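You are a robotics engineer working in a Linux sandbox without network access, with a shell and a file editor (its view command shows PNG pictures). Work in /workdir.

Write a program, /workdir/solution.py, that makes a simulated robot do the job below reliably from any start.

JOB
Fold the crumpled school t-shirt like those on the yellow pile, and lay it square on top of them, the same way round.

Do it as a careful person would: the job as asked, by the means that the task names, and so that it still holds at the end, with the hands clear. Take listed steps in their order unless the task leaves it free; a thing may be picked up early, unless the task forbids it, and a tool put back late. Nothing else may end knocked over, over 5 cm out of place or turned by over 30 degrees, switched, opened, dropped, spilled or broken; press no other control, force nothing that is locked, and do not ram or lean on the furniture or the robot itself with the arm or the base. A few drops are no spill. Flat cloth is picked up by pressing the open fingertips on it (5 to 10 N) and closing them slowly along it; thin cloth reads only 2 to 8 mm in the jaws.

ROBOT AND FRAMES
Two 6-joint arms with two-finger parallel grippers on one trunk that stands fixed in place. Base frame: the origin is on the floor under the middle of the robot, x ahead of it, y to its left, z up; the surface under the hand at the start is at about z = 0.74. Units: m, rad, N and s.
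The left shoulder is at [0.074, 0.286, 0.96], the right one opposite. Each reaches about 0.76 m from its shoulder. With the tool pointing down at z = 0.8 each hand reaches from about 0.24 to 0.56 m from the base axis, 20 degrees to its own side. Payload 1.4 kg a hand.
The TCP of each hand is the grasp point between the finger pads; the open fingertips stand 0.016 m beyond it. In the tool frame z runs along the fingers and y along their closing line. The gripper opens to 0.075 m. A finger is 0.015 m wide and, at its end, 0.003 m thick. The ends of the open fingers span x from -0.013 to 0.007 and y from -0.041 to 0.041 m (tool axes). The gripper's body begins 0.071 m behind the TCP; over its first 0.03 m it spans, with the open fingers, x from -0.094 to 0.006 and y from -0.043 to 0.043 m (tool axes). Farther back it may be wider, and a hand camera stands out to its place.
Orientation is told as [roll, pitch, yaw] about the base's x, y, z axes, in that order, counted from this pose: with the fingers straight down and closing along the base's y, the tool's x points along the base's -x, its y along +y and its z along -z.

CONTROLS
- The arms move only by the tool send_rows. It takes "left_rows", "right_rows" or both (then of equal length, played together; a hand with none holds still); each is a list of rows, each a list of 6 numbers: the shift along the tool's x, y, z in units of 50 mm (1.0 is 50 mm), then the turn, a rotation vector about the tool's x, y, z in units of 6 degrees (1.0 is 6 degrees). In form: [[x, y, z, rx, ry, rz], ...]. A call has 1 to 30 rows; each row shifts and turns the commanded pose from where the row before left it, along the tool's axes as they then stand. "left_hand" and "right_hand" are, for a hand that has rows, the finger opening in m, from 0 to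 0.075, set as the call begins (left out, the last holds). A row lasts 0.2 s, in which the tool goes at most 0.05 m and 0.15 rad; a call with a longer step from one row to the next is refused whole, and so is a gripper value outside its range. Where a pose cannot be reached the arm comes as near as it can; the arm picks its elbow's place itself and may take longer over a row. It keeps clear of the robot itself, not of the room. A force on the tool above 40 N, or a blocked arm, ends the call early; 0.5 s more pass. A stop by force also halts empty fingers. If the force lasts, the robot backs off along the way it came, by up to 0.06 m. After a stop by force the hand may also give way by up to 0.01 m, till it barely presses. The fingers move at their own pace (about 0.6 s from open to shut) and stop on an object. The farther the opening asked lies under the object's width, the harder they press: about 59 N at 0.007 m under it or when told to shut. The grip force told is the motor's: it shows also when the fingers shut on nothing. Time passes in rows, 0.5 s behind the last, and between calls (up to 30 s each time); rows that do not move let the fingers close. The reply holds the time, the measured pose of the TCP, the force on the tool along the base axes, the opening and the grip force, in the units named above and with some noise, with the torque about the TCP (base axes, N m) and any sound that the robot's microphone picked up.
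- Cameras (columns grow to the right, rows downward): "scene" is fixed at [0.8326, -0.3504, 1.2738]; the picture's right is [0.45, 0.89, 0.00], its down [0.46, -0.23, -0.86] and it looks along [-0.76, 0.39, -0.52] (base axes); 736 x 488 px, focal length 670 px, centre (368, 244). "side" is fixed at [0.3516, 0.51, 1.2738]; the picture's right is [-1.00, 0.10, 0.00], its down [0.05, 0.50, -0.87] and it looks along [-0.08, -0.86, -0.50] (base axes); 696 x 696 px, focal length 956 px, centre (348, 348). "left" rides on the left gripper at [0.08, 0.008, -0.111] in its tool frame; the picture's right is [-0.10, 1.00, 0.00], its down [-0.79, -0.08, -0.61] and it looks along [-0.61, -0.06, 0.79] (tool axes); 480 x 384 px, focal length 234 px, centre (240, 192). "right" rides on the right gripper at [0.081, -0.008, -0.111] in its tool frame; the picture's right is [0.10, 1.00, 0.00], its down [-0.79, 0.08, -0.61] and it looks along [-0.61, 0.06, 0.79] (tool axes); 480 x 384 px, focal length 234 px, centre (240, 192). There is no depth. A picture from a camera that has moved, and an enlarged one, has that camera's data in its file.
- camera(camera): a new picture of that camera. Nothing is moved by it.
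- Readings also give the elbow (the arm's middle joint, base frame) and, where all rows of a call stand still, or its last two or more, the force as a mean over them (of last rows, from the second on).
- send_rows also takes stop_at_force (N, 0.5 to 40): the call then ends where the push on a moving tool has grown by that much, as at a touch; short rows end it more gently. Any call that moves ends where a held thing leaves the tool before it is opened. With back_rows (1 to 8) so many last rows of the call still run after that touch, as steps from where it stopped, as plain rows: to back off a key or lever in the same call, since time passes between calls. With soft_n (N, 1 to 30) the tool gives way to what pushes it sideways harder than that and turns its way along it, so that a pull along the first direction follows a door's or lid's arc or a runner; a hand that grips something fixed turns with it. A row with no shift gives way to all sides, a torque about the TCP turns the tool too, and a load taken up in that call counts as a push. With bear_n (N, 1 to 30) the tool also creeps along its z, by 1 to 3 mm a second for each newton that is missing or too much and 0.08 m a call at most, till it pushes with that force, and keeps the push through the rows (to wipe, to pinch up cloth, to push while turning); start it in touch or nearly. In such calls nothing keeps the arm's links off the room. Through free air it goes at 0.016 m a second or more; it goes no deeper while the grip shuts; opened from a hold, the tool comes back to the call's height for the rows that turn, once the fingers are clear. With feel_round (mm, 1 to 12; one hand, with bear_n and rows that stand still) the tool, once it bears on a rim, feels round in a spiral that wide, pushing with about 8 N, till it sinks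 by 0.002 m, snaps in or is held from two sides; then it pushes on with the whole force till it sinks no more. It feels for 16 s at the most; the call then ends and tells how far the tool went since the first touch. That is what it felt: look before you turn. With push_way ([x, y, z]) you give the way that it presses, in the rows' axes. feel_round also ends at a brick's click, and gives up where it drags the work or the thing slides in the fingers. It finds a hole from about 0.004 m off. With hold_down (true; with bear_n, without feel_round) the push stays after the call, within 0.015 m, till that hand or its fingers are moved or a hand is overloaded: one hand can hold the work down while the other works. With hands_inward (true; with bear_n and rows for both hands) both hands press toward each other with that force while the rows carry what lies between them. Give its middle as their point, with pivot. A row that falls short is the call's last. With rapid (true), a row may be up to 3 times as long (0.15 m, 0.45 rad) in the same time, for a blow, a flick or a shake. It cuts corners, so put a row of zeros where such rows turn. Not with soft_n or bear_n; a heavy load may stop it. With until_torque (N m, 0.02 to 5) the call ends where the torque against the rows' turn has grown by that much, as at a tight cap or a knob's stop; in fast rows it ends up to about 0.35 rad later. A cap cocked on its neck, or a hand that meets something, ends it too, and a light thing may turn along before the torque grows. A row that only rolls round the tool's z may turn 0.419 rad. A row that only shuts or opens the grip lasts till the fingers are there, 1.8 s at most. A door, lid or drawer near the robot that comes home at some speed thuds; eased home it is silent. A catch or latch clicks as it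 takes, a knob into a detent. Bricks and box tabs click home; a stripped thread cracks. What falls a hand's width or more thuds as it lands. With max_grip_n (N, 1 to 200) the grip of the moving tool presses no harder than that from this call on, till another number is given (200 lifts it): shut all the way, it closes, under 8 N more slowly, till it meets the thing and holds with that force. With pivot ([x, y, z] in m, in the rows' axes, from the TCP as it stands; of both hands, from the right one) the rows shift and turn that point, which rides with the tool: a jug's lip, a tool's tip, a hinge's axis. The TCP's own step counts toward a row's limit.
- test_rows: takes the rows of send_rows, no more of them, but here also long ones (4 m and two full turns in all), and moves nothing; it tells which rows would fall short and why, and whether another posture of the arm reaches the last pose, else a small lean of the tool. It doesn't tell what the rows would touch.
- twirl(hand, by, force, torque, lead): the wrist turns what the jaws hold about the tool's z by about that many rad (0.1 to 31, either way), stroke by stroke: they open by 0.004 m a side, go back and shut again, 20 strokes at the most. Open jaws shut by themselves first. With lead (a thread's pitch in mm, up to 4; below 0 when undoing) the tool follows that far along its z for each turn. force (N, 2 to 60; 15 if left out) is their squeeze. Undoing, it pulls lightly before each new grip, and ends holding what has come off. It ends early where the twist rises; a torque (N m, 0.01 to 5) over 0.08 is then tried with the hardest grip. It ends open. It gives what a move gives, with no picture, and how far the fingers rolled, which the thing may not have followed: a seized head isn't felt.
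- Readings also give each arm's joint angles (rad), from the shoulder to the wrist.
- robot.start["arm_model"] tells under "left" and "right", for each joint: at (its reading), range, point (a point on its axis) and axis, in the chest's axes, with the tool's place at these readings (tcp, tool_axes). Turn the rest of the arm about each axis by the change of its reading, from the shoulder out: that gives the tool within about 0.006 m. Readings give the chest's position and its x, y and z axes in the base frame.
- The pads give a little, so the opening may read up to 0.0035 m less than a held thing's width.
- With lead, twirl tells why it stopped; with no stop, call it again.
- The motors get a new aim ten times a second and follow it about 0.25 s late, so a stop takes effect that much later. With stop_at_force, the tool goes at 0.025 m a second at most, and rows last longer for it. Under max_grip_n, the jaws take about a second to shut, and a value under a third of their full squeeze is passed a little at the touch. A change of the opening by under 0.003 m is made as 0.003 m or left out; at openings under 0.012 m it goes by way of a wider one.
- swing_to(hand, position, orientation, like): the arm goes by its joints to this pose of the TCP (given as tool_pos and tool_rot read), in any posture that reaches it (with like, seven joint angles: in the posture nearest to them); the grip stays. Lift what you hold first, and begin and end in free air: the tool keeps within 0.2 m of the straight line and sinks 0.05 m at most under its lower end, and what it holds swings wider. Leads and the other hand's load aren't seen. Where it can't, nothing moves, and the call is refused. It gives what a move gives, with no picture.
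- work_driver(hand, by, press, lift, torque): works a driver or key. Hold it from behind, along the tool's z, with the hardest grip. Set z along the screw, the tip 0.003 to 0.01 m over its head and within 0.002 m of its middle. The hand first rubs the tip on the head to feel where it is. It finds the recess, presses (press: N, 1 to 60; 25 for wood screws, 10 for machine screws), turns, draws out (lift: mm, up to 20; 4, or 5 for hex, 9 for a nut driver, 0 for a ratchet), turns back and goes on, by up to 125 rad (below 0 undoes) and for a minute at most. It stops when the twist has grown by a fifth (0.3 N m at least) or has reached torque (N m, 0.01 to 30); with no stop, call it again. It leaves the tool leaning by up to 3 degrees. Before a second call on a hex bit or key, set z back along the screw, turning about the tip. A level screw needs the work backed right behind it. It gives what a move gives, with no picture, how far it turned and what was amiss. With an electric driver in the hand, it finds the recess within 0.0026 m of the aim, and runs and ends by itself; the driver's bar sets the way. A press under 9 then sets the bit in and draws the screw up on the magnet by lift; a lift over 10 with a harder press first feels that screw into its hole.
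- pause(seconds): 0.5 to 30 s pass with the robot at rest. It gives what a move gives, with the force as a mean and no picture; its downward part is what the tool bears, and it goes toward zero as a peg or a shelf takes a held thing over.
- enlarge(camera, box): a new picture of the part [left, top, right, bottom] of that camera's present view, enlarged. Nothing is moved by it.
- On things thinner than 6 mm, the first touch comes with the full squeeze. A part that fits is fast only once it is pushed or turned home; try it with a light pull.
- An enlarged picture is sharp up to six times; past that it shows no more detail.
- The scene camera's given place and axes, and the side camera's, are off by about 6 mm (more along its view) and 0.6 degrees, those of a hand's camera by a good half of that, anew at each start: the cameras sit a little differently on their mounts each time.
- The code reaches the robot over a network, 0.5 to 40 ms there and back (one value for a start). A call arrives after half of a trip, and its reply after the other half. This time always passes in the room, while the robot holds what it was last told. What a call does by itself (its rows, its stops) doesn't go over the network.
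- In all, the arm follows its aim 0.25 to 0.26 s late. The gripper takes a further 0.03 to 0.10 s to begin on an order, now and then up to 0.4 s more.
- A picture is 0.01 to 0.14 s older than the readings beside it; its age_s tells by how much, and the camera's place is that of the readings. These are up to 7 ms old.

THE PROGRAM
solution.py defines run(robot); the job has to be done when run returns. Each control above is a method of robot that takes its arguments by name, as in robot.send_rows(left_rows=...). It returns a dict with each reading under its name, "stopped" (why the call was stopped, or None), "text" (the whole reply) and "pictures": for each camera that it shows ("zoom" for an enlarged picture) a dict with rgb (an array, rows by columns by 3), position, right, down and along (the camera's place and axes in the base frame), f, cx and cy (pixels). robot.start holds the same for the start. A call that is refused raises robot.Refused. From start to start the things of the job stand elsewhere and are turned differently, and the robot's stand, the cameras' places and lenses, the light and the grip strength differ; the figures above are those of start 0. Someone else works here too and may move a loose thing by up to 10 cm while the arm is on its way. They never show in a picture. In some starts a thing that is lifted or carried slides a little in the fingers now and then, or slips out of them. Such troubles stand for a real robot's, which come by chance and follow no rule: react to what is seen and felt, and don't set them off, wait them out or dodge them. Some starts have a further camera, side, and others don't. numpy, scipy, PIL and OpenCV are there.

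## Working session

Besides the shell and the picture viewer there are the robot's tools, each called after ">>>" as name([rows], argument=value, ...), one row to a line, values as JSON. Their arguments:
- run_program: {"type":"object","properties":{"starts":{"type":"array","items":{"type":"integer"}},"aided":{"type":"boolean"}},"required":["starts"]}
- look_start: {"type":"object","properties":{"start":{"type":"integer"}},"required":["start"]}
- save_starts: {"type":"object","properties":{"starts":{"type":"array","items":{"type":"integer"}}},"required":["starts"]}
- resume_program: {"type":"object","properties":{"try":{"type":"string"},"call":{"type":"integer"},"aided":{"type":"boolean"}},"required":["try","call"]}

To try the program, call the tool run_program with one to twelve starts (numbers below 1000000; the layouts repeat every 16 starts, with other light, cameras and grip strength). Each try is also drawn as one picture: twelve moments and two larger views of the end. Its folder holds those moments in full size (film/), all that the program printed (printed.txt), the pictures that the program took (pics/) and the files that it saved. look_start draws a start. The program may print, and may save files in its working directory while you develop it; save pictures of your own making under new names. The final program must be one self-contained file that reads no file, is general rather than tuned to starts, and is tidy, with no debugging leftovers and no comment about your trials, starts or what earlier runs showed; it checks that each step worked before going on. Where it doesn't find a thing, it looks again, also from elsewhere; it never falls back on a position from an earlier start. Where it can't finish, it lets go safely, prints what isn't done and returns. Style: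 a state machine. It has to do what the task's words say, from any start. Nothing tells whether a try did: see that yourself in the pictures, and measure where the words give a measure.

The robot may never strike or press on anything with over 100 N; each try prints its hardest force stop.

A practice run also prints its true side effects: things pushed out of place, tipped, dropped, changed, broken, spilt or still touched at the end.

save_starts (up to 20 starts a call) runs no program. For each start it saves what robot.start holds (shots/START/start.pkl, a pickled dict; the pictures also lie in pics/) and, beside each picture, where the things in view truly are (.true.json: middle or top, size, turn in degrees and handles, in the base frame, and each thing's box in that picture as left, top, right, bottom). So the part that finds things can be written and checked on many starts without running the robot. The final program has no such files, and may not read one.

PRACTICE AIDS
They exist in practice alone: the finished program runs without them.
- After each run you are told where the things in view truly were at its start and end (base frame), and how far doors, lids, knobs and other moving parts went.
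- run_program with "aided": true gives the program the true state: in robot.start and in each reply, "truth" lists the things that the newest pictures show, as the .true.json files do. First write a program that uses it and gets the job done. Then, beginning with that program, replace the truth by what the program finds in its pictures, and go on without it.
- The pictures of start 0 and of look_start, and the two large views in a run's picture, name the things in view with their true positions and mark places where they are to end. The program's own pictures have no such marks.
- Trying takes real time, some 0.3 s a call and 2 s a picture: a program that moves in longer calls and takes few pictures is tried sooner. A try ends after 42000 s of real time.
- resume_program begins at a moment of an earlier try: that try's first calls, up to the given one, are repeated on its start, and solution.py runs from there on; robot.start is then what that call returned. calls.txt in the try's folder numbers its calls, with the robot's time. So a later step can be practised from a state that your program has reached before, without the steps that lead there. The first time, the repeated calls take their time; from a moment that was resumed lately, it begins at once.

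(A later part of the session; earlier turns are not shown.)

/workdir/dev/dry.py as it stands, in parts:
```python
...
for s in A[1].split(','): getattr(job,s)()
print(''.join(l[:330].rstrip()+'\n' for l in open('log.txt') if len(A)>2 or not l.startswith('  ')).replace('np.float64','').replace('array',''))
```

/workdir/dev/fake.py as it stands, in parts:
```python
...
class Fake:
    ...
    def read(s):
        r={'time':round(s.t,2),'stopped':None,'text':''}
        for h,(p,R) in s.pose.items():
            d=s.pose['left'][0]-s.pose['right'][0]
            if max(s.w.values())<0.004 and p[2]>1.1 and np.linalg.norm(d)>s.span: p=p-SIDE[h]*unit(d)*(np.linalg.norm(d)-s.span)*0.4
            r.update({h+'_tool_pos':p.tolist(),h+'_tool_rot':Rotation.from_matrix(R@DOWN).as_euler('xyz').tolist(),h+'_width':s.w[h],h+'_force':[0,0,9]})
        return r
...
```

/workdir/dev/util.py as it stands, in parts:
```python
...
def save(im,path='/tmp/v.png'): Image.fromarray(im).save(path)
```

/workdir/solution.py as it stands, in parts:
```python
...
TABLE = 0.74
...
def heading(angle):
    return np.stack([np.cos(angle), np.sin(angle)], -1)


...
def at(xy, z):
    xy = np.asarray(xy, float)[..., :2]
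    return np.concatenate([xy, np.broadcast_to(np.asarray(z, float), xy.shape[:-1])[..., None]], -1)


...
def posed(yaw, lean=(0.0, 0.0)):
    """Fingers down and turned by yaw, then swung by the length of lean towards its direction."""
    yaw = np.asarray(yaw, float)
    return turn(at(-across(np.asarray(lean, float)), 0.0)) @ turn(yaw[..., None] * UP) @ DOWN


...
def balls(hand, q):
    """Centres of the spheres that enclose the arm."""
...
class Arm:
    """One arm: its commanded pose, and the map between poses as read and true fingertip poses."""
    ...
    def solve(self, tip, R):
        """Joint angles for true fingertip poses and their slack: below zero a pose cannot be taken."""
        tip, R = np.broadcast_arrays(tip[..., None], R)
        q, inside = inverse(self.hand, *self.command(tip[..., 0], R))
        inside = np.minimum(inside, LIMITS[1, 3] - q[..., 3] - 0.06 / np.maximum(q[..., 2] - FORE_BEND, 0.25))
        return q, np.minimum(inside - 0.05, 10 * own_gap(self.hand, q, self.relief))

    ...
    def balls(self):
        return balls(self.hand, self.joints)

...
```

View /tmp/v.png

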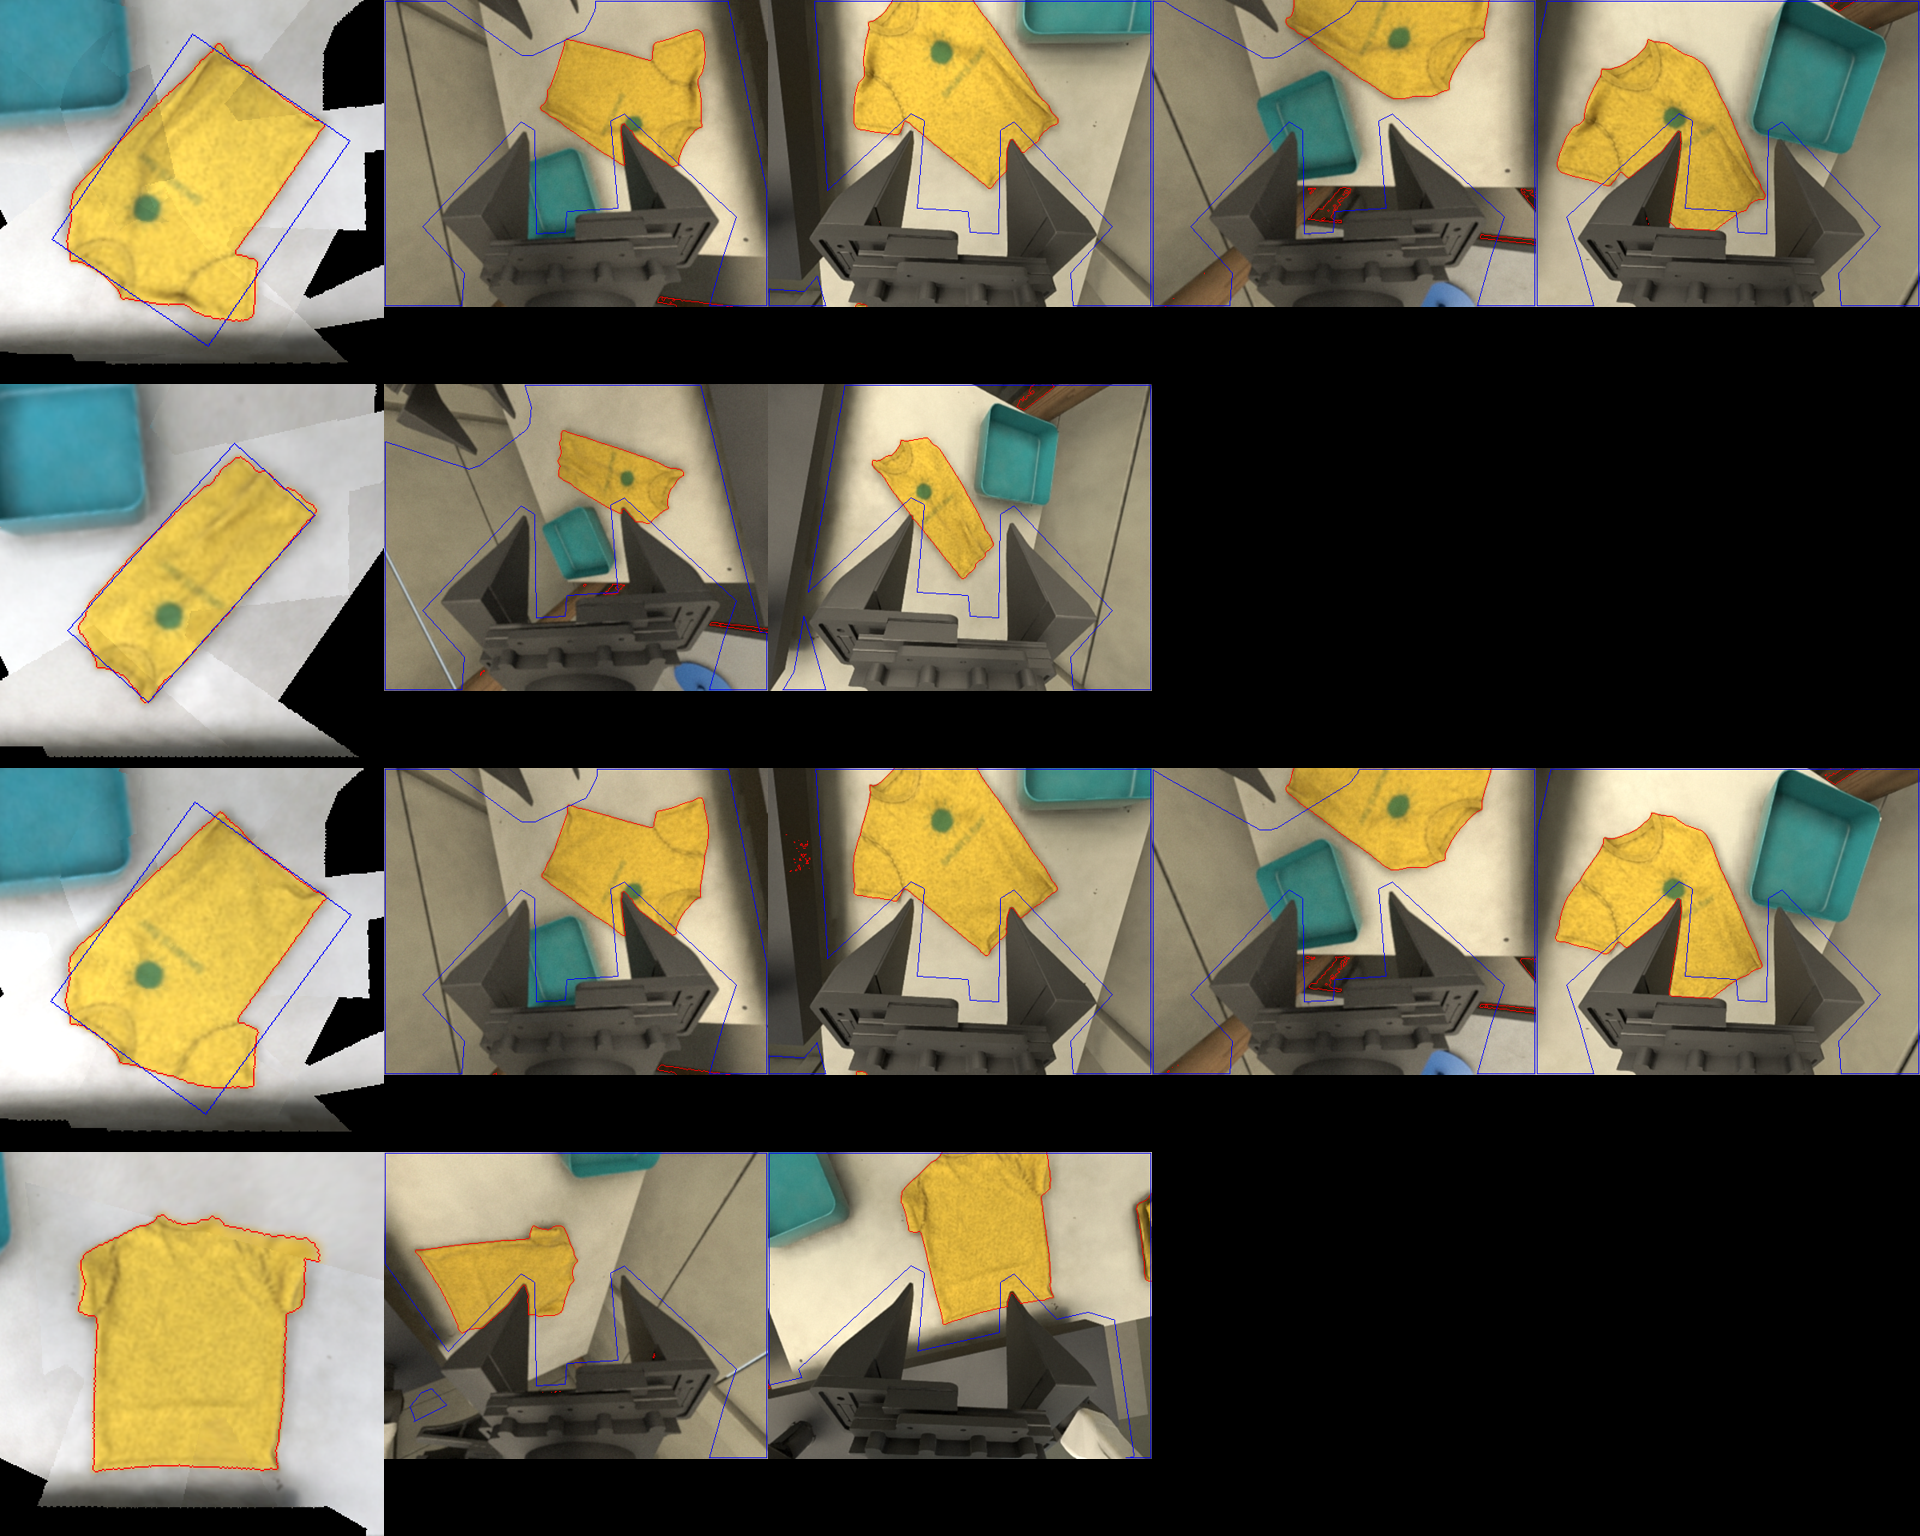

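```bash
cd /workdir && for d in runs/036_start* runs/030_start*; do echo "== $d"; grep -E "\] (lay |first |  grasps|half |second |packet \[)" $d/log.txt | grep -v "lay site" | cut -c1-330 | sed -E 's/np.float64//g; s/array//g; s/ +/ /g' | awk '/ lay /{print substr($0,1,90); next} / first /{next} /packet/{if(p++<1)print; next} {p=0; print}' ; done | head -150
```

```text
== runs/036_start108
[111 159s 1204] lay [0.246 0.031] [0.983 0.186] [0.005 0.003] [ 2. -5. -1. 2. 2. 2. 1. 3. 
[111 159s 1214] grasps [('right', ([ 0.286, -0.044]), ([0.187, 0. , 0. ])), ('left', ([0.632, 0.01 ]), ([-0.075, 0.696, -0.052]))]
[125 199s 1412] half 0.947 1 [ 0.563 -0.074] [-0.643 0.766] [0.29 0.007]
[125 199s 1412] second [ 0.561 -0.072] [-0.667 0.745] [0.093 0.092] [0.063 0.087]
[137 219s 1604] packet [0.43 0.09] [-0.682 0.731] [0.424 0.167 0.983 0.009] [0.078 0.006] 0.7519999999999987
== runs/036_start80
[79 132s 1142] lay [0.266 0.051] [ 0.946 -0.323] [0.006 0.004] [ 6. 3. -0. -3. -3. -1. -0.
[79 132s 1149] grasps [('left', ([ 0.264, -0.032]), ([-0.329, -0.165, 0.056])), ('right', ([ 0.592, -0.155]), ([-0.067, 0.348, -0.023]))]
[93 168s 1334] half 0.958 1 [0.454 0.19 ] [-0.342 -0.94 ] [0.284 0.004]
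[93 168s 1334] second [0.446 0.194] [-0.3 -0.954] [0.076 0.104] [0.085 0.08 ]
[104 188s 1463] packet [ 0.382 -0.009] [-0.334 -0.943] [0.42 0.178 0.996 0.013] [0.077 0.004] 0.7590652136776675
== runs/036_start81
[94 170s 1491] lay [ 0.219 -0.197] [ 1. -0.008] [0.003 0.005] [ 1. 2. -2. -2. -2. -4. -4. 
[124 233s 2220] lay [ 0.639 -0.2 ] [-0.9 0.436] [0.004 0.007] [ 8. 1. -4. -5. -6. -8. -7. 
[124 233s 2227] grasps [('right', ([ 0.651, -0.118]), ([-0.189, 0.686, -0.131])), ('left', ([0.34 , 0.045]), ([-0.451, 0. , 0. ]))]
[135 262s 2501] half 0.923 1 [ 0.615 -0.101] [-0.819 0.574] [ 0.276 -0.004]
[135 262s 2501] second [ 0.617 -0.106] [-0.816 0.578] [0.081 0.103] [0.082 0.082]
[146 280s 2718] packet [0.449 0.017] [-0.808 0.589] [0.425 0.173 0.994 0.011] [0.073 0. ] 0.7520000000000026
== runs/036_start82
[72 127s 1023] lay [0.262 0.05 ] [ 0.939 -0.343] [0.003 0.004] [-4. -3. -3. -3. 0. -3. -0.
[100 184s 1468] lay [0.598 0.14 ] [-0.646 -0.763] [0.005 0.005] [-3. -1. -4. -6. -4. -5. -
[100 184s 1475] grasps [('left', ([0.522, 0.171]), ([0.868, 0. , 0. ])), ('right', ([ 0.288, -0.089]), ([0.868, 0. , 0. ]))]
[112 215s 1769] half 0.953 1 [0.499 0.186] [-0.5 -0.866] [0.292 0.004]
[112 215s 1769] second [0.491 0.187] [-0.461 -0.888] [0.082 0.1 ] [0.079 0.083]
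[127 236s 1982] packet [0.39 0.003] [-0.444 -0.896] [0.424 0.179 1. 0.012] [ 0.077 -0.003] 0.7586117827354093
== runs/036_start83
[97 162s 1312] lay [ 0.213 -0.228] [ 1. -0.03] [0.012 0.006] [ 6. 1. -3. -4. -3. -3. -4. -
[126 220s 1924] lay [ 0.644 -0.171] [-0.981 -0.195] [0.006 0.007] [ 5. 2. -3. -5. -6. -6. 
[126 220s 1929] grasps [('right', ([ 0.603, -0.097]), ([0.197, 0.514, 0.102])), ('left', ([ 0.258, -0.155]), ([ 0.458, -0.47 , -0.232]))]
[140 254s 2251] half 0.914 1 [ 0.623 -0.143] [-0.766 0.643] [0.291 0.008]
[140 254s 2251] second [ 0.619 -0.135] [-0.793 0.609] [0.094 0.112] [0.07 0.074]
[151 276s 2498] packet [0.461 0.001] [-0.772 0.636] [0.423 0.175 0.992 0.009] [0.079 0.018] 0.7574365883647814
[151 276s 2498] half 0.671 -1 [0.328 0.165] [ 0.707 -0.707] [ 0.133 -0.047]
[278 539s 4388] lay [ 0.216 -0.246] [0.999 0.044] [0.008 0.006] [ 3. -4. -3. -4. -7. -6. -
[278 539s 4394] grasps [('left', ([ 0.237, -0.165]), ([ 0.306, -0.333, -0.105])), ('right', ([ 0.586, -0.138]), ([0.044, 0.523, 0.023]))]
[289 572s 4494] half 0.953 -1 [0.34 0.162] [ 0.5 -0.866] [ 0.288 -0. ]
[289 572s 4495] second [0.342 0.161] [ 0.508 -0.862] [0.086 0.092] [-0.07 -0.086]
[300 591s 4571] packet [ 0.452 -0.011] [ 0.515 -0.857] [0.417 0.175 0.98 0.008] [ 0.076 -0.004] 0.7525399201125291
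== runs/036_start85
[99 165s 1362] lay [ 0.319 -0.255] [0.63 0.777] [0.003 0.004] [ 8. -4. -3. -4. -3. -3. -3.
[99 165s 1366] grasps [('right', ([ 0.273, -0.185]), ([0.889, 0. , 0. ])), ('left', ([0.485, 0.093]), ([-2.252, 0. , 0. ]))]
[111 194s 1606] half 0.956 -1 [ 0.509 -0.213] [-0.5 0.866] [0.29 0.006]
[111 194s 1606] second [ 0.505 -0.21 ] [-0.488 0.873] [0.088 0.097] [-0.074 -0.088]
[123 217s 1816] packet [ 0.402 -0.035] [-0.49 0.872] [0.421 0.167 0.991 0.009] [0.079 0. ] 0.7585729812125143
== runs/036_start86
[101 169s 1444] lay [0.265 0.065] [ 0.915 -0.402] [0.007 0.005] [-1. -1. -1. -1. -3. -3. -
[128 228s 2175] lay [0.627 0.125] [-0.77 -0.638] [0.005 0.003] [ 3. -2. 2. 3. 3. -1. -1. -
[128 228s 2181] grasps [('left', ([0.557, 0.17 ]), ([0.692, 0.134, 0.111])), ('right', ([ 0.28 , -0.045]), ([0.692, 0. , 0. ]))]
[142 267s 2538] half 0.961 1 [0.45 0.186] [-0.342 -0.94 ] [0.285 0.002]
[142 267s 2538] second [0.442 0.19 ] [-0.317 -0.948] [0.077 0.091] [0.078 0.086]
[154 291s 2838] packet [ 0.376 -0.008] [-0.331 -0.944] [0.422 0.172 1.001 0.009] [0.08 0.001] 0.7617796952015845
== runs/036_start87
[78 142s 1196] lay [0.313 0.264] [ 0.666 -0.746] [0.013 0.01 ] [17. 5. 6. 5. 3. 3. 4. 3. 6
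[78 142s 1204] grasps [('left', ([0.271, 0.193]), ([-0.842, 0. , 0. ])), ('right', ([ 0.496, -0.075]), ([2.3, 0. , 0. ]))]
[90 176s 1363] half 0.91 1 [0.494 0.196] [-0.423 -0.906] [0.287 0.007]
[90 176s 1364] second [0.478 0.2 ] [-0.341 -0.94 ] [0.067 0.131] [0.095 0.052]
[102 201s 1600] packet [0.396 0.013] [-0.454 -0.891] [0.422 0.179 0.994 0.021] [0.079 0.02 ] 0.7519999999999989
[102 201s 1600] half 0.678 -1 [ 0.262 -0.15 ] [0.574 0.819] [ 0.135 -0.048]
[148 299s 2920] lay [ 0.257 -0.066] [0.94 0.341] [0.005 0.006] [ 2. -3. -3. -4. -5. -8. -9
[148 299s 2926] grasps [('right', ([0.254, 0.017]), ([ 0.348, -0.246, -0.089])), ('left', ([0.579, 0.146]), ([0.086, 0.261, 0.022]))]
[162 339s 3170] half 0.959 -1 [ 0.443 -0.189] [-0.342 0.94 ] [0.284 0.003]
[162 339s 3170] second [ 0.438 -0.192] [-0.319 0.948] [0.081 0.101] [-0.081 -0.082]
[173 363s 3323] packet [0.364 0.003] [-0.352 0.936] [0.423 0.173 0.98 0.013] [ 0.076 -0.001] 0.751999999999999
== runs/036_start88
[75 124s 1005] lay [0.247 0.008] [0.986 0.165] [0.006 0.003] [ 4. -4. -3. -1. 2. 0. 2. 4. 
[75 124s 1016] grasps [('right', ([0.258, 0.089]), ([ 0.165, -0.258, -0.043])), ('left', ([0.602, 0.158]), ([-0.097, 0.608, -0.059]))]
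[86 160s 1195] half 0.939 -1 [ 0.447 -0.163] [-0.342 0.94 ] [ 0.282 -0.007]
[86 160s 1195] second [ 0.438 -0.167] [-0.312 0.95 ] [0.073 0.098] [-0.087 -0.084]
[97 178s 1308] packet [0.371 0.028] [-0.351 0.936] [0.419 0.172 0.992 0.011] [ 0.077 -0.013] 0.7519999999999967
[124 226s 1761] half 0.397 1 [ 0.891 -0.463] [-0.707 0.707] [0.27 0.064]
[187 350s 3307] lay [0.244 0.01 ] [0.988 0.157] [0.007 0.006] [-3. -3. -5. -5. -4. -3. -1.
[187 350s 3317] grasps [('right', ([0.256, 0.091]), ([ 0.158, -0.259, -0.041])), ('left', ([0.6 , 0.157]), ([-0.104, 0.608, -0.064]))]
[198 385s 3500] half 0.955 -1 [ 0.446 -0.162] [-0.342 0.94 ] [ 0.282 -0.002]
[198 385s 3500] second [ 0.446 -0.164] [-0.359 0.933] [0.081 0.089] [-0.071 -0.085]
[209 403s 3606] packet [0.365 0.026] [-0.358 0.934] [0.419 0.167 0.961 0.013] [ 0.075 -0.005] 0.7520000000000008
== runs/036_start89
[104 173s 1453] lay [0.216 0.201] [1. 0.011] [0.003 0.004] [ 1. 3. 4. 3. 3. 3. 2. -0. -3. 
[104 173s 1457] grasps [('right', ([0.242, 0.124]), ([-0.25 , -0.254, 0.065])), ('left', ([0.592, 0.117]), ([-0.25 , 0.592, -0.151]))]
[115 211s 1857] half 0.937 1 [0.598 0.031] [-0.707 0.707] [ 0.281 -0.003]
[115 211s 1857] second [0.594 0.029] [-0.704 0.711] [0.103 0.09 ] [0.047 0.083]
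[127 238s 2187] packet [0.458 0.194] [-0.749 0.663] [0.422 0.153 0.999 0.01 ] [ 0.072 -0.004] 0.7519999999999997
== runs/036_start90
[83 141s 1160] lay [ 0.36 -0.326] [0.502 0.865] [0.006 0.005] [-2. -5. -5. -5. -5. -6. -7.
[107 201s 1828] lay [ 0.651 -0.155] [-0.88 0.475] [0.003 0.004] [ 5. 1. -3. -4. -3. -7. -5
[107 201s 1835] grasps [('right', ([ 0.591, -0.213]), ([-0.496, 0.23 , -0.124])), ('left', ([ 0.278, -0.056]), ([-0.496, 0. , 0. ]))]
[121 239s 2200] half 0.96 -1 [ 0.492 -0.188] [-0.5 0.866] [0.287 0.003]
[121 239s 2200] second [ 0.487 -0.187] [-0.488 0.873] [0.084 0.091] [-0.071 -0.086]
[132 262s 2497] packet [ 0.383 -0.011] [-0.467 0.884] [0.424 0.171 0.993 0.011] [0.077 0.005] 0.7577436198327203
== runs/036_start92
[78 120s 1050] lay [0.324 0.272] [ 0.629 -0.777] [0.004 0.003] [-2. -3. 1. -2. 1. 0. 0. 1.
[78 120s 1054] grasps [('left', ([0.278, 0.203]), ([-0.891, 0. , 0. ])), ('right', ([ 0.49 , -0.076]), ([2.251, 0. , 0. ]))]
[92 152s 1227] half 0.963 1 [0.479 0.247] [-0.342 -0.94 ] [ 0.284 -0.002]
[92 152s 1227] second [0.475 0.249] [-0.317 -0.948] [0.078 0.098] [0.085 0.086]
[103 174s 1346] packet [0.408 0.051] [-0.318 -0.948] [0.424 0.176 1. 0.011] [ 0.078 -0.001] 0.7577662684049824
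[281 485s 4069] lay [0.325 0.256] [ 0.633 -0.774] [0.005 0.005] [ 6. 5. 3. -1. -1. -3. -4.
[308 542s 4342] lay [ 0.613 -0.141] [-0.615 0.789] [0.01 0.031] [35. 15. -3. -5. -7. -6. -
[335 596s 4618] lay [ 0.591 -0.138] [-0.591 0.806] [0.013 0.013] [17. 7. -3. -7. -7. -7. -
[335 596s 4625] grasps [('right', ([ 0.513, -0.165]), ([-0.938, 0. , 0. ])), ('left', ([0.297, 0.111]), ([-0.938, 0. , 0. ]))]
[346 625s 4730] half 0.955 -1 [ 0.503 -0.18 ] [-0.5 0.866] [0.282 0.005]
[346 625s 4730] second [ 0.497 -0.18 ] [-0.488 0.873] [0.083 0.092] [-0.072 -0.084]
[357 644s 4807] packet [ 0.392 -0.006] [-0.498 0.867] [0.421 0.167 1. 0.01 ] [0.076 0. ] 0.7567923797638538
== runs/030_start48
== runs/030_start49
[79 143s 4918] lay [ 0.213 -0.22 ] [ 0.999 -0.033] [0.006 0.004] [ 3. -5. -4. -4. -3. -4. 
[108 207s 7108] lay [ 0.638 -0.191] [-0.871 0.492] [0.005 0.008] [-4. -4. -4. -5. -4. -6. 
[108 207s 7112] grasps [('right', ([ 0.573, -0.255]), ([-0.514, 0.228, -0.129])), ('left', ([ 0.269, -0.082]), ([-0.514, -0.076, 0.043]))]
[119 239s 7852] half 0.928 -1 [ 0.474 -0.248] [-0.5 0.866] [0.282 0.009]
[119 239s 7852] second [ 0.485 -0.242] [-0.561 0.828] [0.105 0.073] [-0.065 -0.097] 0.011
[133 263s 8442] packet [ 0.366 -0.079] [-0.524 0.852] [0.426 0.178 1. 0.012] [0.076 0.006] 0.7593351165681513
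== runs/030_start50
[112 209s 7649] lay [0.264 0.056] [ 0.938 -0.347] [0.005 0.005] [ 2. 0. -0. -3. -4. -4. -4
[137 265s 9071] lay [0.632 0.133] [-0.761 -0.649] [0.005 0.006] [-4. -7. -6. -6. -5. -6. -
[137 265s 9078] grasps [('left', ([0.557, 0.181]), ([0.706, 0.066, 0.057])), ('right', ([ 0.291, -0.046]), ([0.706, 0. , 0. ]))]
[149 298s 9665] half 0.949 1 [0.508 0.205] [-0.5 -0.866] [ 0.29 -0.003]
[149 298s 9665] second [0.504 0.206] [-0.488 -0.873] [0.079 0.091] [0.094 0.083] 0.01
[161 319s 9944] packet [0.403 0.021] [-0.495 -0.869] [0.429 0.179 0.999 0.01 ] [ 0.076 -0.005] 0.756875449257289
== runs/030_start51
[97 162s 5380] lay [ 0.209 -0.238] [1. 0.027] [0.008 0.004] [ -1. -0. -1. -0. -2. 0. 1. 1.
[123 216s 7413] lay [ 0.632 -0.202] [-0.873 0.488] [0.006 0.004] [-2. -2. 0. -0. -1. -2. -
[123 216s 7419] grasps [('right', ([ 0.568, -0.266]), ([-0.509, 0.152, -0.085])), ('left', ([ 0.262, -0.095]), ([-0.771, 0. , 0. ]))]
[137 246s 7975] half 0.954 -1 [ 0.577 -0.197] [-0.866 0.5 ] [0.281 0.013]
[137 246s 7975] second [ 0.581 -0.193] [-0.884 0.468] [0.089 0.078] [-0.081 -0.093] 0.007
[151 267s 8415] packet [ 0.402 -0.097] [-0.87 0.494] [0.425 0.172 1.001 0.01 ] [0.078 0.013] 0.7623159721153724
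== runs/030_start53
== runs/030_start54
[84 145s 4906] lay [0.257 0.066] [ 0.928 -0.373] [0.011 0.006] [ 7. 2. 1. -1. -3. -3. -3. 
[113 205s 7267] lay [0.629 0.129] [-0.771 -0.636] [0.005 0.005] [-3. -6. -4. -5. -4. -2. 0
[113 205s 7275] grasps [('left', ([0.555, 0.179]), ([0.69 , 0.135, 0.111])), ('right', ([ 0.285, -0.044]), ([0.69, 0. , 0. ]))]
[127 244s 8067] half 0.944 1 [0.441 0.176] [-0.342 -0.94 ] [ 0.283 -0.005]
[127 244s 8067] second [0.449 0.18 ] [-0.359 -0.933] [0.098 0.09 ] [0.075 0.082] 0.008
[138 268s 8668] packet [ 0.366 -0.015] [-0.352 -0.936] [0.425 0.177 1. 0.01 ] [ 0.082 -0.001] 0.758479852901676
== runs/030_start55
[75 130s 4458] lay [ 0.264 -0.063] [0.932 0.362] [0.005 0.005] [-3. -5. -4. -4. -5. -8. -6
[75 130s 4464] grasps [('right', ([0.256, 0.025]), ([ 0.37 , -0.163, -0.063])), ('left', ([0.583, 0.151]), ([0.108, 0.26 , 0.028]))]
[89 169s 5431] half 0.955 -1 [ 0.431 -0.197] [-0.342 0.94 ] [0.281 0.003]
[89 169s 5431] second [ 0.43 -0.198] [-0.339 0.941] [0.08 0.102] [-0.098 -0.076] 0.006
[101 191s 6305] packet [ 0.358 -0.007] [-0.379 0.925] [0.426 0.187 0.994 0.013] [0.08 0.001] 0.7546856204176856
== runs/030_start56
[75 126s 4152] lay [ 0.247 -0.002] [0.987 0.162] [0.005 0.004] [-0. 2. 3. 1. -2. -0. -2. -
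[75 126s 4160] grasps [('right', ([ 0.285, -0.081]), ([-0.099, -0.087, 0.009])), ('left', ([ 0.631, -0.024]), ([-0.099, 0.782, -0.077]))]
[86 159s 4926] half 0.948 1 [ 0.297 -0.101] [0.94 0.342] [ 0.284 -0.004]
[86 159s 4926] second [ 0.292 -0.093] [0.952 0.305] [0.094 0.087] [0.072 0.079] 0.008
[97 181s 5511] packet [ 0.495 -0.037] [0.949 0.316] [0.412 0.167 0.997 0.009] [0.078 0.004] 0.7599473206214877
== runs/030_start57
[99 172s 5986] lay [0.215 0.221] [1. 0.011] [0.008 0.004] [ 3. 3. 2. -1. -3. -4. -4. -5. -
[99 172s 5988] grasps [('right', ([0.241, 0.137]), ([-0.251, -0.423, 0.108])), ('left', ([0.591, 0.141]), ([-0.251, 0.507, -0.13 ]))]
[110 208s 7342] half 0.935 1 [0.609 0.028] [-0.707 0.707] [0.29 0.003]
[110 208s 7342] second [0.608 0.032] [-0.7 0.714] [0.093 0.076] [0.072 0.089] 0.015
[121 233s 7975] packet [0.464 0.178] [-0.727 0.686] [0.421 0.171 0.993 0.011] [0.081 0.007] 0.7590587785134294
```

```bash
cd /workdir; cat > /tmp/first.py <<'E'
import re,sys,glob,numpy as np
np.set_printoptions(precision=3,suppress=True,linewidth=200)
for f in sorted(glob.glob('/workdir/runs/036_start*/log.txt')):
    L=open(f).read().split('\n'); on=False
    for l in L:
        if 'STATE first_side' in l: on=True; rec=[]; continue
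        if on and 'STATE' in l: on=False
        if on:
            t=re.findall(r'([lr]) n(\d+) tip\[([^\]]+)\] lag\[([^\]]+)\] F\[([^\]]+)\] w([\d.]+)',l)
            if len(t)==2:
                p=[np.array(x[2].split(),float) for x in t]; w=[float(x[5]) for x in t]
                if max(w)<0.03: rec.append(f"d{np.linalg.norm(p[0]-p[1])*1000:.0f} z{p[0][2]:.3f},{p[1][2]:.3f} w{w[0]*1000:.1f},{w[1]*1000:.1f}")
        if '] second ' in l: print(f.split('/')[-2][4:],' | '.join(rec),' =>',re.findall(r'\[([^\]]+)\]',l)[3])
E
python /tmp/first.py; python - <<'E'
import glob
from PIL import Image
fs=sorted(glob.glob('/workdir/runs/036_start*/m*_first.png'))
out=Image.new('RGB',(320*6,320*3))
for i,f in enumerate(fs[:18]): out.paste(Image.open(f).resize((320,320)),(320*(i%6),320*(i//6)))
out.save('/tmp/v.png')
E
```

```text
start108 d360 z0.749,0.743 w2.7,2.7 | d337 z1.118,1.119 w2.7,2.4 | d351 z0.758,0.759 w2.7,2.4 | d366 z0.756,0.760 w24.6,25.5 | d365 z0.845,0.851 w24.6,25.5  => 0.093 0.092
start80 d357 z0.746,0.745 w3.1,2.6 | d350 z1.123,1.119 w3.1,2.6 | d340 z0.754,0.760 w2.9,2.6 | d341 z0.754,0.760 w24.7,24.4 | d349 z0.846,0.848 w24.7,24.4  => 0.076 0.104
start81 d357 z0.743,0.748 w3.1,2.6 | d348 z1.122,1.118 w3.1,2.6 | d351 z0.755,0.762 w2.9,2.6 | d351 z0.754,0.763 w24.8,24.5 | d352 z0.844,0.852 w24.8,24.5  => 0.081 0.103
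start82 d351 z0.740,0.742 w2.7,2.7 | d349 z1.119,1.122 w2.4,2.7 | d348 z0.758,0.757 w2.4,2.6 | d348 z0.759,0.757 w25.3,24.7 | d349 z0.847,0.846 w25.3,24.7  => 0.082 0.1  
start83 d363 z0.749,0.746 w2.7,2.9 | d347 z1.119,1.120 w2.7,2.7 | d353 z0.759,0.758 w2.7,2.7 | d358 z0.759,0.759 w24.5,24.5 | d358 z0.847,0.853 w24.5,24.5  => 0.094 0.112
start83 d361 z0.749,0.746 w2.5,3.0 | d349 z1.117,1.121 w2.3,2.9 | d351 z0.760,0.764 w2.3,2.9 | d349 z0.761,0.764 w25.3,24.9 | d349 z0.848,0.850 w25.3,24.9  => 0.086 0.092
start85 d354 z0.742,0.741 w3.0,3.6 | d349 z1.120,1.120 w3.0,3.4 | d354 z0.757,0.758 w2.9,3.2 | d356 z0.756,0.758 w24.9,25.3 | d356 z0.846,0.847 w24.9,25.3  => 0.088 0.097
start86 d352 z0.743,0.743 w3.8,3.4 | d349 z1.121,1.121 w3.8,3.2 | d348 z0.757,0.759 w3.6,3.2 | d348 z0.757,0.759 w24.6,25.2 | d350 z0.847,0.848 w24.6,25.2  => 0.077 0.091
start87 d352 z0.742,0.741 w2.7,3.6 | d348 z1.121,1.120 w2.4,3.3 | d347 z0.757,0.757 w2.4,3.3 | d345 z0.757,0.757 w25.2,25.2 | d347 z0.848,0.849 w25.2,25.2  => 0.067 0.131
start87 d356 z0.743,0.745 w4.2,4.2 | d349 z1.121,1.121 w3.9,3.9 | d346 z0.760,0.757 w3.9,3.6 | d348 z0.759,0.756 w24.9,24.6 | d349 z0.849,0.846 w24.9,24.6  => 0.081 0.101
start88 d361 z0.747,0.747 w3.4,3.2 | d347 z1.121,1.118 w3.3,3.0 | d341 z0.758,0.758 w3.1,2.9 | d342 z0.758,0.759 w25.1,25.0 | d348 z0.848,0.847 w25.1,24.9  => 0.073 0.098
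start88 d360 z0.747,0.747 w3.3,3.3 | d345 z1.122,1.119 w3.2,3.0 | d342 z0.758,0.757 w3.2,3.0 | d344 z0.757,0.757 w25.2,25.0 | d348 z0.847,0.847 w25.2,25.0  => 0.081 0.089
start89 d361 z0.748,0.746 w3.7,3.7 | d341 z1.123,1.119 w3.4,3.7 | d355 z0.756,0.759 w3.4,3.7 | d368 z0.756,0.760 w25.4,24.8 | d366 z0.846,0.847 w25.4,24.8  => 0.103 0.09 
start90 d354 z0.744,0.743 w4.1,4.1 | d350 z1.121,1.119 w4.1,3.7 | d351 z0.756,0.757 w3.7,3.3 | d350 z0.756,0.756 w24.8,24.4 | d351 z0.847,0.847 w24.8,24.4  => 0.084 0.091
start92 d353 z0.742,0.742 w2.7,2.7 | d349 z1.119,1.122 w2.7,2.7 | d347 z0.758,0.760 w2.4,2.7 | d348 z0.758,0.759 w24.6,24.6 | d351 z0.848,0.848 w24.6,24.6  => 0.078 0.098
start92 d347 z0.742,0.743 w3.0,3.3 | d347 z1.124,1.119 w3.0,3.0 | d350 z0.756,0.754 w3.0,3.0 | d350 z0.756,0.754 w24.9,24.9 | d350 z0.845,0.844 w24.9,24.9  => 0.083 0.092
```

View /tmp/v.png

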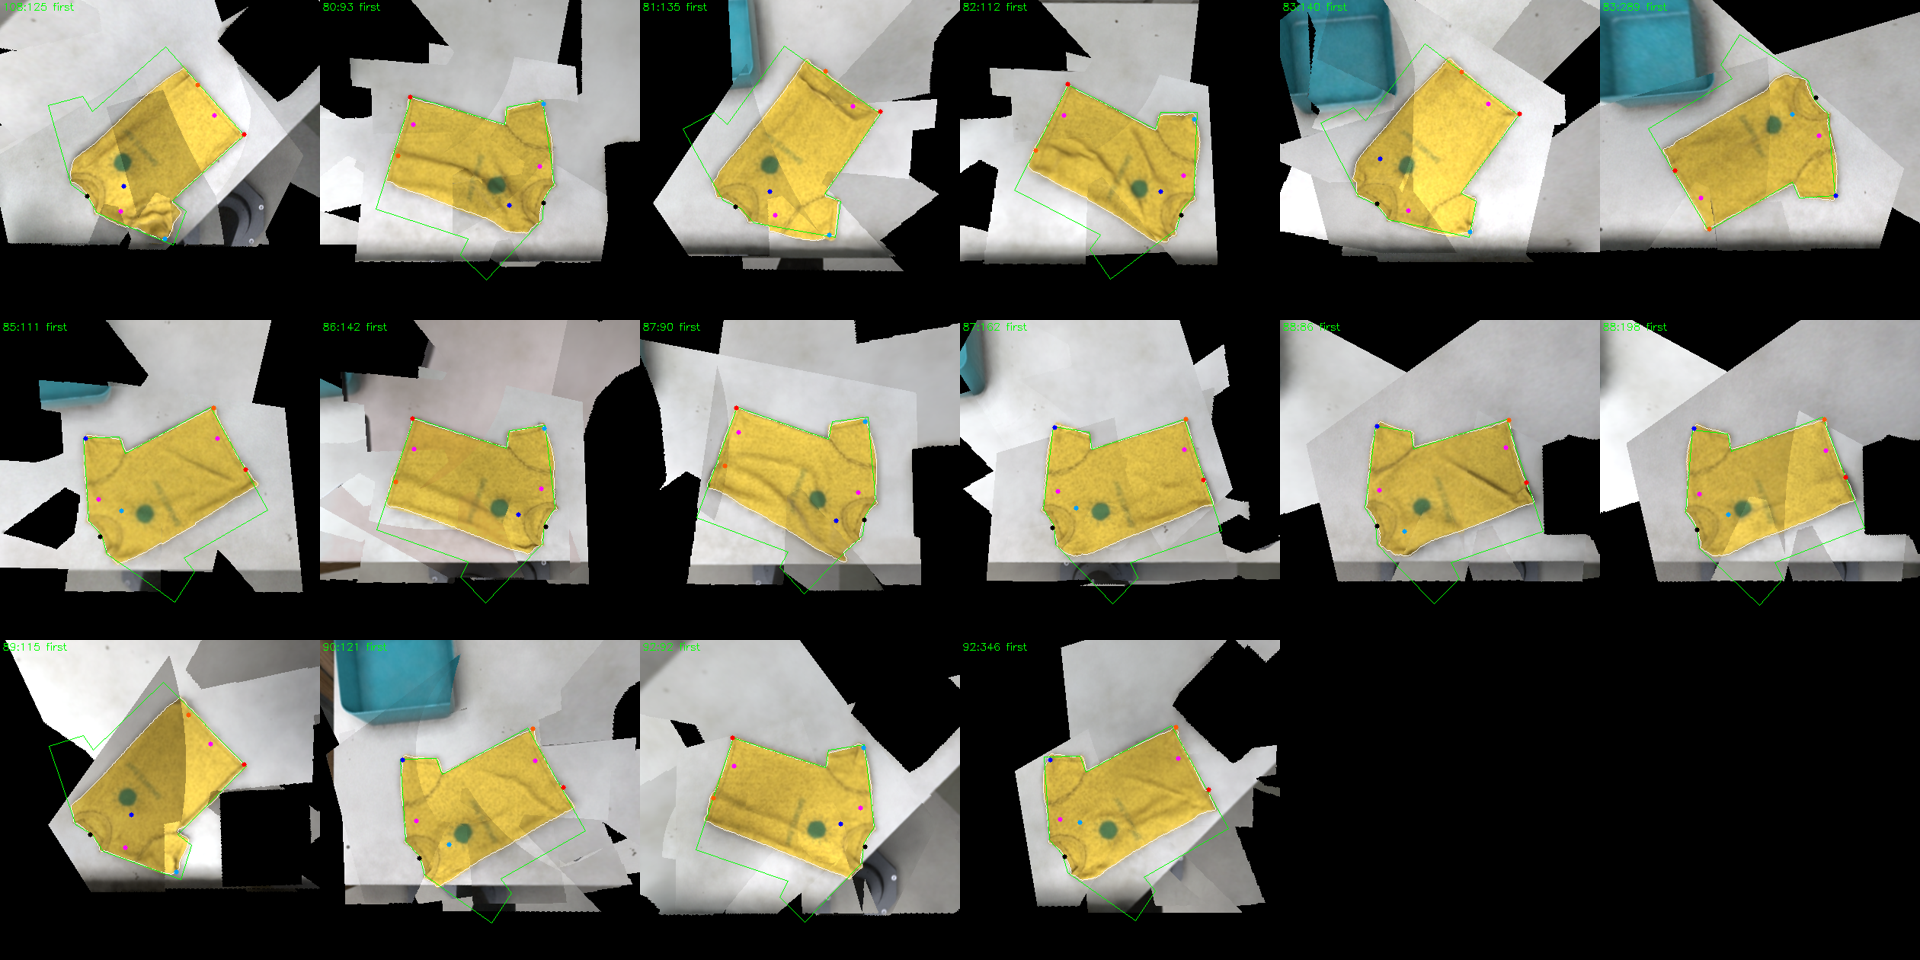

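```bash
cd /workdir && grep -h "\] first " runs/036_start{81,83,89,108,87}/log.txt | sed -E 's/np.float64//g; s/array//g; s/ +/ /g' | cut -c1-600; cat dev/ed.py; ls runs/036_start83/state_*first_side.z; python - <<'E'
import numpy as np
ns={'__name__':'sol'}; exec(open('/workdir/solution.py').read(),ns); globals().update({k:v for k,v in ns.items() if k!='run'})
np.set_printoptions(precision=2,suppress=True,linewidth=200)
arm=Arm('right',{'right_tool_pos':[.3,-.3,1],'right_tool_rot':[0,0,0],'right_width':.075,'right_force':[0,0,0]})
rs=np.arange(.56,.73,.02); print('r   ',rs)
for skew in (0,.3,.6):
  for yawflip in (0,):
    for lean in (28,32,36,40,44,48):
        R=posed(skew,heading(skew)*np.radians(lean)); q,s=arm.solve(at(np.c_[.06+rs,-.3+0*rs],TABLE),R)
        print(skew,lean,'q3',np.where(s>0,q[:,2],0),'q5',q[4,4].round(2),'cam',(balls('right',q[0])[16,2]-TABLE).round(3))
E
```

```text
[124 233s 2227] first [((13.7), 1, ([ 0.525, -0.22 ]), 128), ((14.5), 1, ([ 0.465, -0.22 ]), 118), ((12.4), -1, ([ 0.6 , -0.115]), 142), ((13.0), -1, ([ 0.615, -0.115]), 152)]
[135 262s 2501] first truth [[0.535, -0.231, 0.746], [0.642, -0.087, 0.742], [0.326, 0.059, 0.741], [0.212, -0.098, 0.75]] [0.286, 0.148, 0.742] 0.75 0.767 {0.77: [0.355, -0.715, -89.0], 0.75: [0.365, -0.71, -91.0]}
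[126 220s 1929] first [((13.6), -1, ([ 0.6 , -0.145]), 142), ((14.0), -1, ([ 0.57, -0.16]), 132), ((26.2), -1, ([0.42, 0.02]), -98), ((26.6), -1, ([0.36, 0.05]), -88)]
[140 254s 2251] first truth [[0.53, -0.258, 0.748], [0.639, -0.106, 0.742], [0.412, 0.107, 0.741], [0.22, -0.128, 0.754]] [0.293, 0.116, 0.744] 0.77 0.768 {0.77: [0.305, -0.715, -89.0], 0.75: [0.315, -0.711, -91.0]}
[278 539s 4394] first [((34.8), 1, ([ 0.585, -0.205]), 148), ((37.2), 1, ([ 0.615, -0.19 ]), 158), ((16.4), 1, ([ 0.57, -0.01]), -132), ((16.2), 1, ([0.33 , 0.155]), -62)]
[289 572s 4495] first truth [[0.366, 0.171, 0.742], [0.212, 0.081, 0.753], [0.3, -0.251, 0.752], [0.514, -0.136, 0.741]] [0.559, -0.198, 0.742] 0.74 0.78 {0.77: [0.305, -0.715, -89.0], 0.75: [0.315, -0.711, -91.0]}
[104 173s 1457] first [((17.6), -1, ([0.6 , 0.02]), 142), ((16.3), -1, ([0.57, 0.02]), 132), ((28.0), -1, ([0.345, 0.395]), -78), ((33.1), -1, ([0.345, 0.32 ]), -68)]
[115 211s 1857] first truth [[0.489, -0.074, 0.748], [0.62, 0.073, 0.742], [0.357, 0.223, 0.741], [0.208, 0.105, 0.75]] [0.305, 0.33, 0.743] 0.74 0.77 {0.77: [0.305, -0.115, -89.0], 0.75: [0.315, -0.111, -91.0]}
[111 159s 1214] first [((17.2), 1, ([ 0.495, -0.19 ]), 118), ((16.1), 1, ([ 0.45, -0.19]), 108), ((13.1), -1, ([ 0.555, -0.085]), 132), ((14.9), -1, ([ 0.585, -0.055]), 142), ((21.0), -1, ([0.48 , 0.245]), -108), ((20.1), -1, ([0.42, 0.26]), -98)]
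[125 199s 1412] first truth [[0.447, -0.175, 0.753], [0.578, -0.053, 0.742], [0.312, 0.141, 0.741], [0.173, 0.033, 0.757]] [0.286, 0.238, 0.742] 0.71 0.774 {0.77: [0.686, -0.254, -44.0], 0.75: [0.69, -0.244, -46.0]}
[78 142s 1204] first [((22.6), 1, ([0.285, 0.095]), -22), ((24.4), 1, ([0.66 , 0.065]), -152), ((7.9), -1, ([0.495, 0.185]), -118), ((9.2), -1, ([0.45 , 0.185]), -108)]
[90 176s 1364] first truth [[0.622, 0.15, 0.752], [0.47, 0.179, 0.748], [0.327, -0.112, 0.741], [0.586, -0.188, 0.754]] [0.329, -0.187, 0.742] 0.76 0.763 {0.77: [0.405, -0.415, -89.0], 0.75: [0.415, -0.41, -91.0]}
[148 299s 2926] first [((14.2), 1, ([ 0.495, -0.19 ]), 118), ((13.5), 1, ([ 0.45, -0.19]), 108), ((21.4), -1, ([ 0.66, -0.07]), 152), ((17.0), -1, ([ 0.285, -0.085]), 22)]
[162 339s 3170] first truth [[0.427, -0.192, 0.742], [0.586, -0.146, 0.747], [0.565, 0.197, 0.75], [0.352, 0.142, 0.741]] [0.301, 0.203, 0.742] 0.74 0.77 {0.77: [0.405, -0.415, -89.0], 0.75: [0.415, -0.41, -91.0]}
def sub(name,*pairs):
    p=[f for f in __import__('glob').glob('/workdir/dev/src/*.py') if name in f.split('/')[-1]][0] if '/' not in name else name
    s=open(p).read()
    for a,b in zip(pairs[::2],pairs[1::2]):
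        if isinstance(a,tuple):
            i=s.index(a[0]); j=s.index(a[1],i) if a[1] else len(s); s=s[:i]+b+s[j:]
        else:
            assert s.count(a)==1,(s.count(a),a); s=s.replace(a,b)
    open(p,'w').write(s)
runs/036_start83/state_0126_first_side.z
runs/036_start83/state_0278_first_side.z
r    [0.56 0.58 0.6  0.62 0.64 0.66 0.68 0.7  0.72]
0 28 q3 [1.21 1.03 0.8  0.   0.   0.   0.   0.   0.  ] q5 0.0 cam 0.075
0 32 q3 [1.35 1.19 1.   0.76 0.   0.   0.   0.   0.  ] q5 0.0 cam 0.065
0 36 q3 [1.47 1.32 1.16 0.97 0.71 0.   0.   0.   0.  ] q5 0.0 cam 0.055
0 40 q3 [1.57 1.44 1.29 1.13 0.92 0.63 0.   0.   0.  ] q5 0.0 cam 0.044
0 44 q3 [1.66 1.54 1.4  1.26 1.08 0.87 0.52 0.   0.  ] q5 0.0 cam 0.033
0 48 q3 [1.74 1.63 1.5  1.36 1.21 1.02 0.79 0.   0.  ] q5 0.0 cam 0.022
0.3 28 q3 [1.18 0.99 0.74 0.   0.   0.   0.   0.   0.  ] q5 0.15 cam 0.075
0.3 32 q3 [1.31 1.15 0.95 0.68 0.   0.   0.   0.   0.  ] q5 0.17 cam 0.065
0.3 36 q3 [1.43 1.28 1.11 0.91 0.6  0.   0.   0.   0.  ] q5 0.2 cam 0.055
0.3 40 q3 [1.53 1.39 1.24 1.07 0.85 0.   0.   0.   0.  ] q5 0.22 cam 0.044
0.3 44 q3 [1.62 1.49 1.36 1.2  1.01 0.77 0.   0.   0.  ] q5 0.24 cam 0.033
0.3 48 q3 [1.7  1.58 1.45 1.31 1.14 0.95 0.67 0.   0.  ] q5 0.26 cam 0.022
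0.6 28 q3 [1.08 0.86 0.   0.   0.   0.   0.   0.   0.  ] q5 0.29 cam 0.075
0.6 32 q3 [1.2  1.02 0.78 0.   0.   0.   0.   0.   0.  ] q5 0.33 cam 0.065
0.6 36 q3 [1.31 1.15 0.95 0.68 0.   0.   0.   0.   0.  ] q5 0.37 cam 0.055
0.6 40 q3 [1.4  1.25 1.08 0.87 0.53 0.   0.   0.   0.  ] q5 0.42 cam 0.044
0.6 44 q3 [1.49 1.35 1.19 1.01 0.77 0.   0.   0.   0.  ] q5 0.46 cam 0.033
0.6 48 q3 [1.56 1.43 1.29 1.12 0.92 0.63 0.   0.   0.  ] q5 0.51 cam 0.022
```

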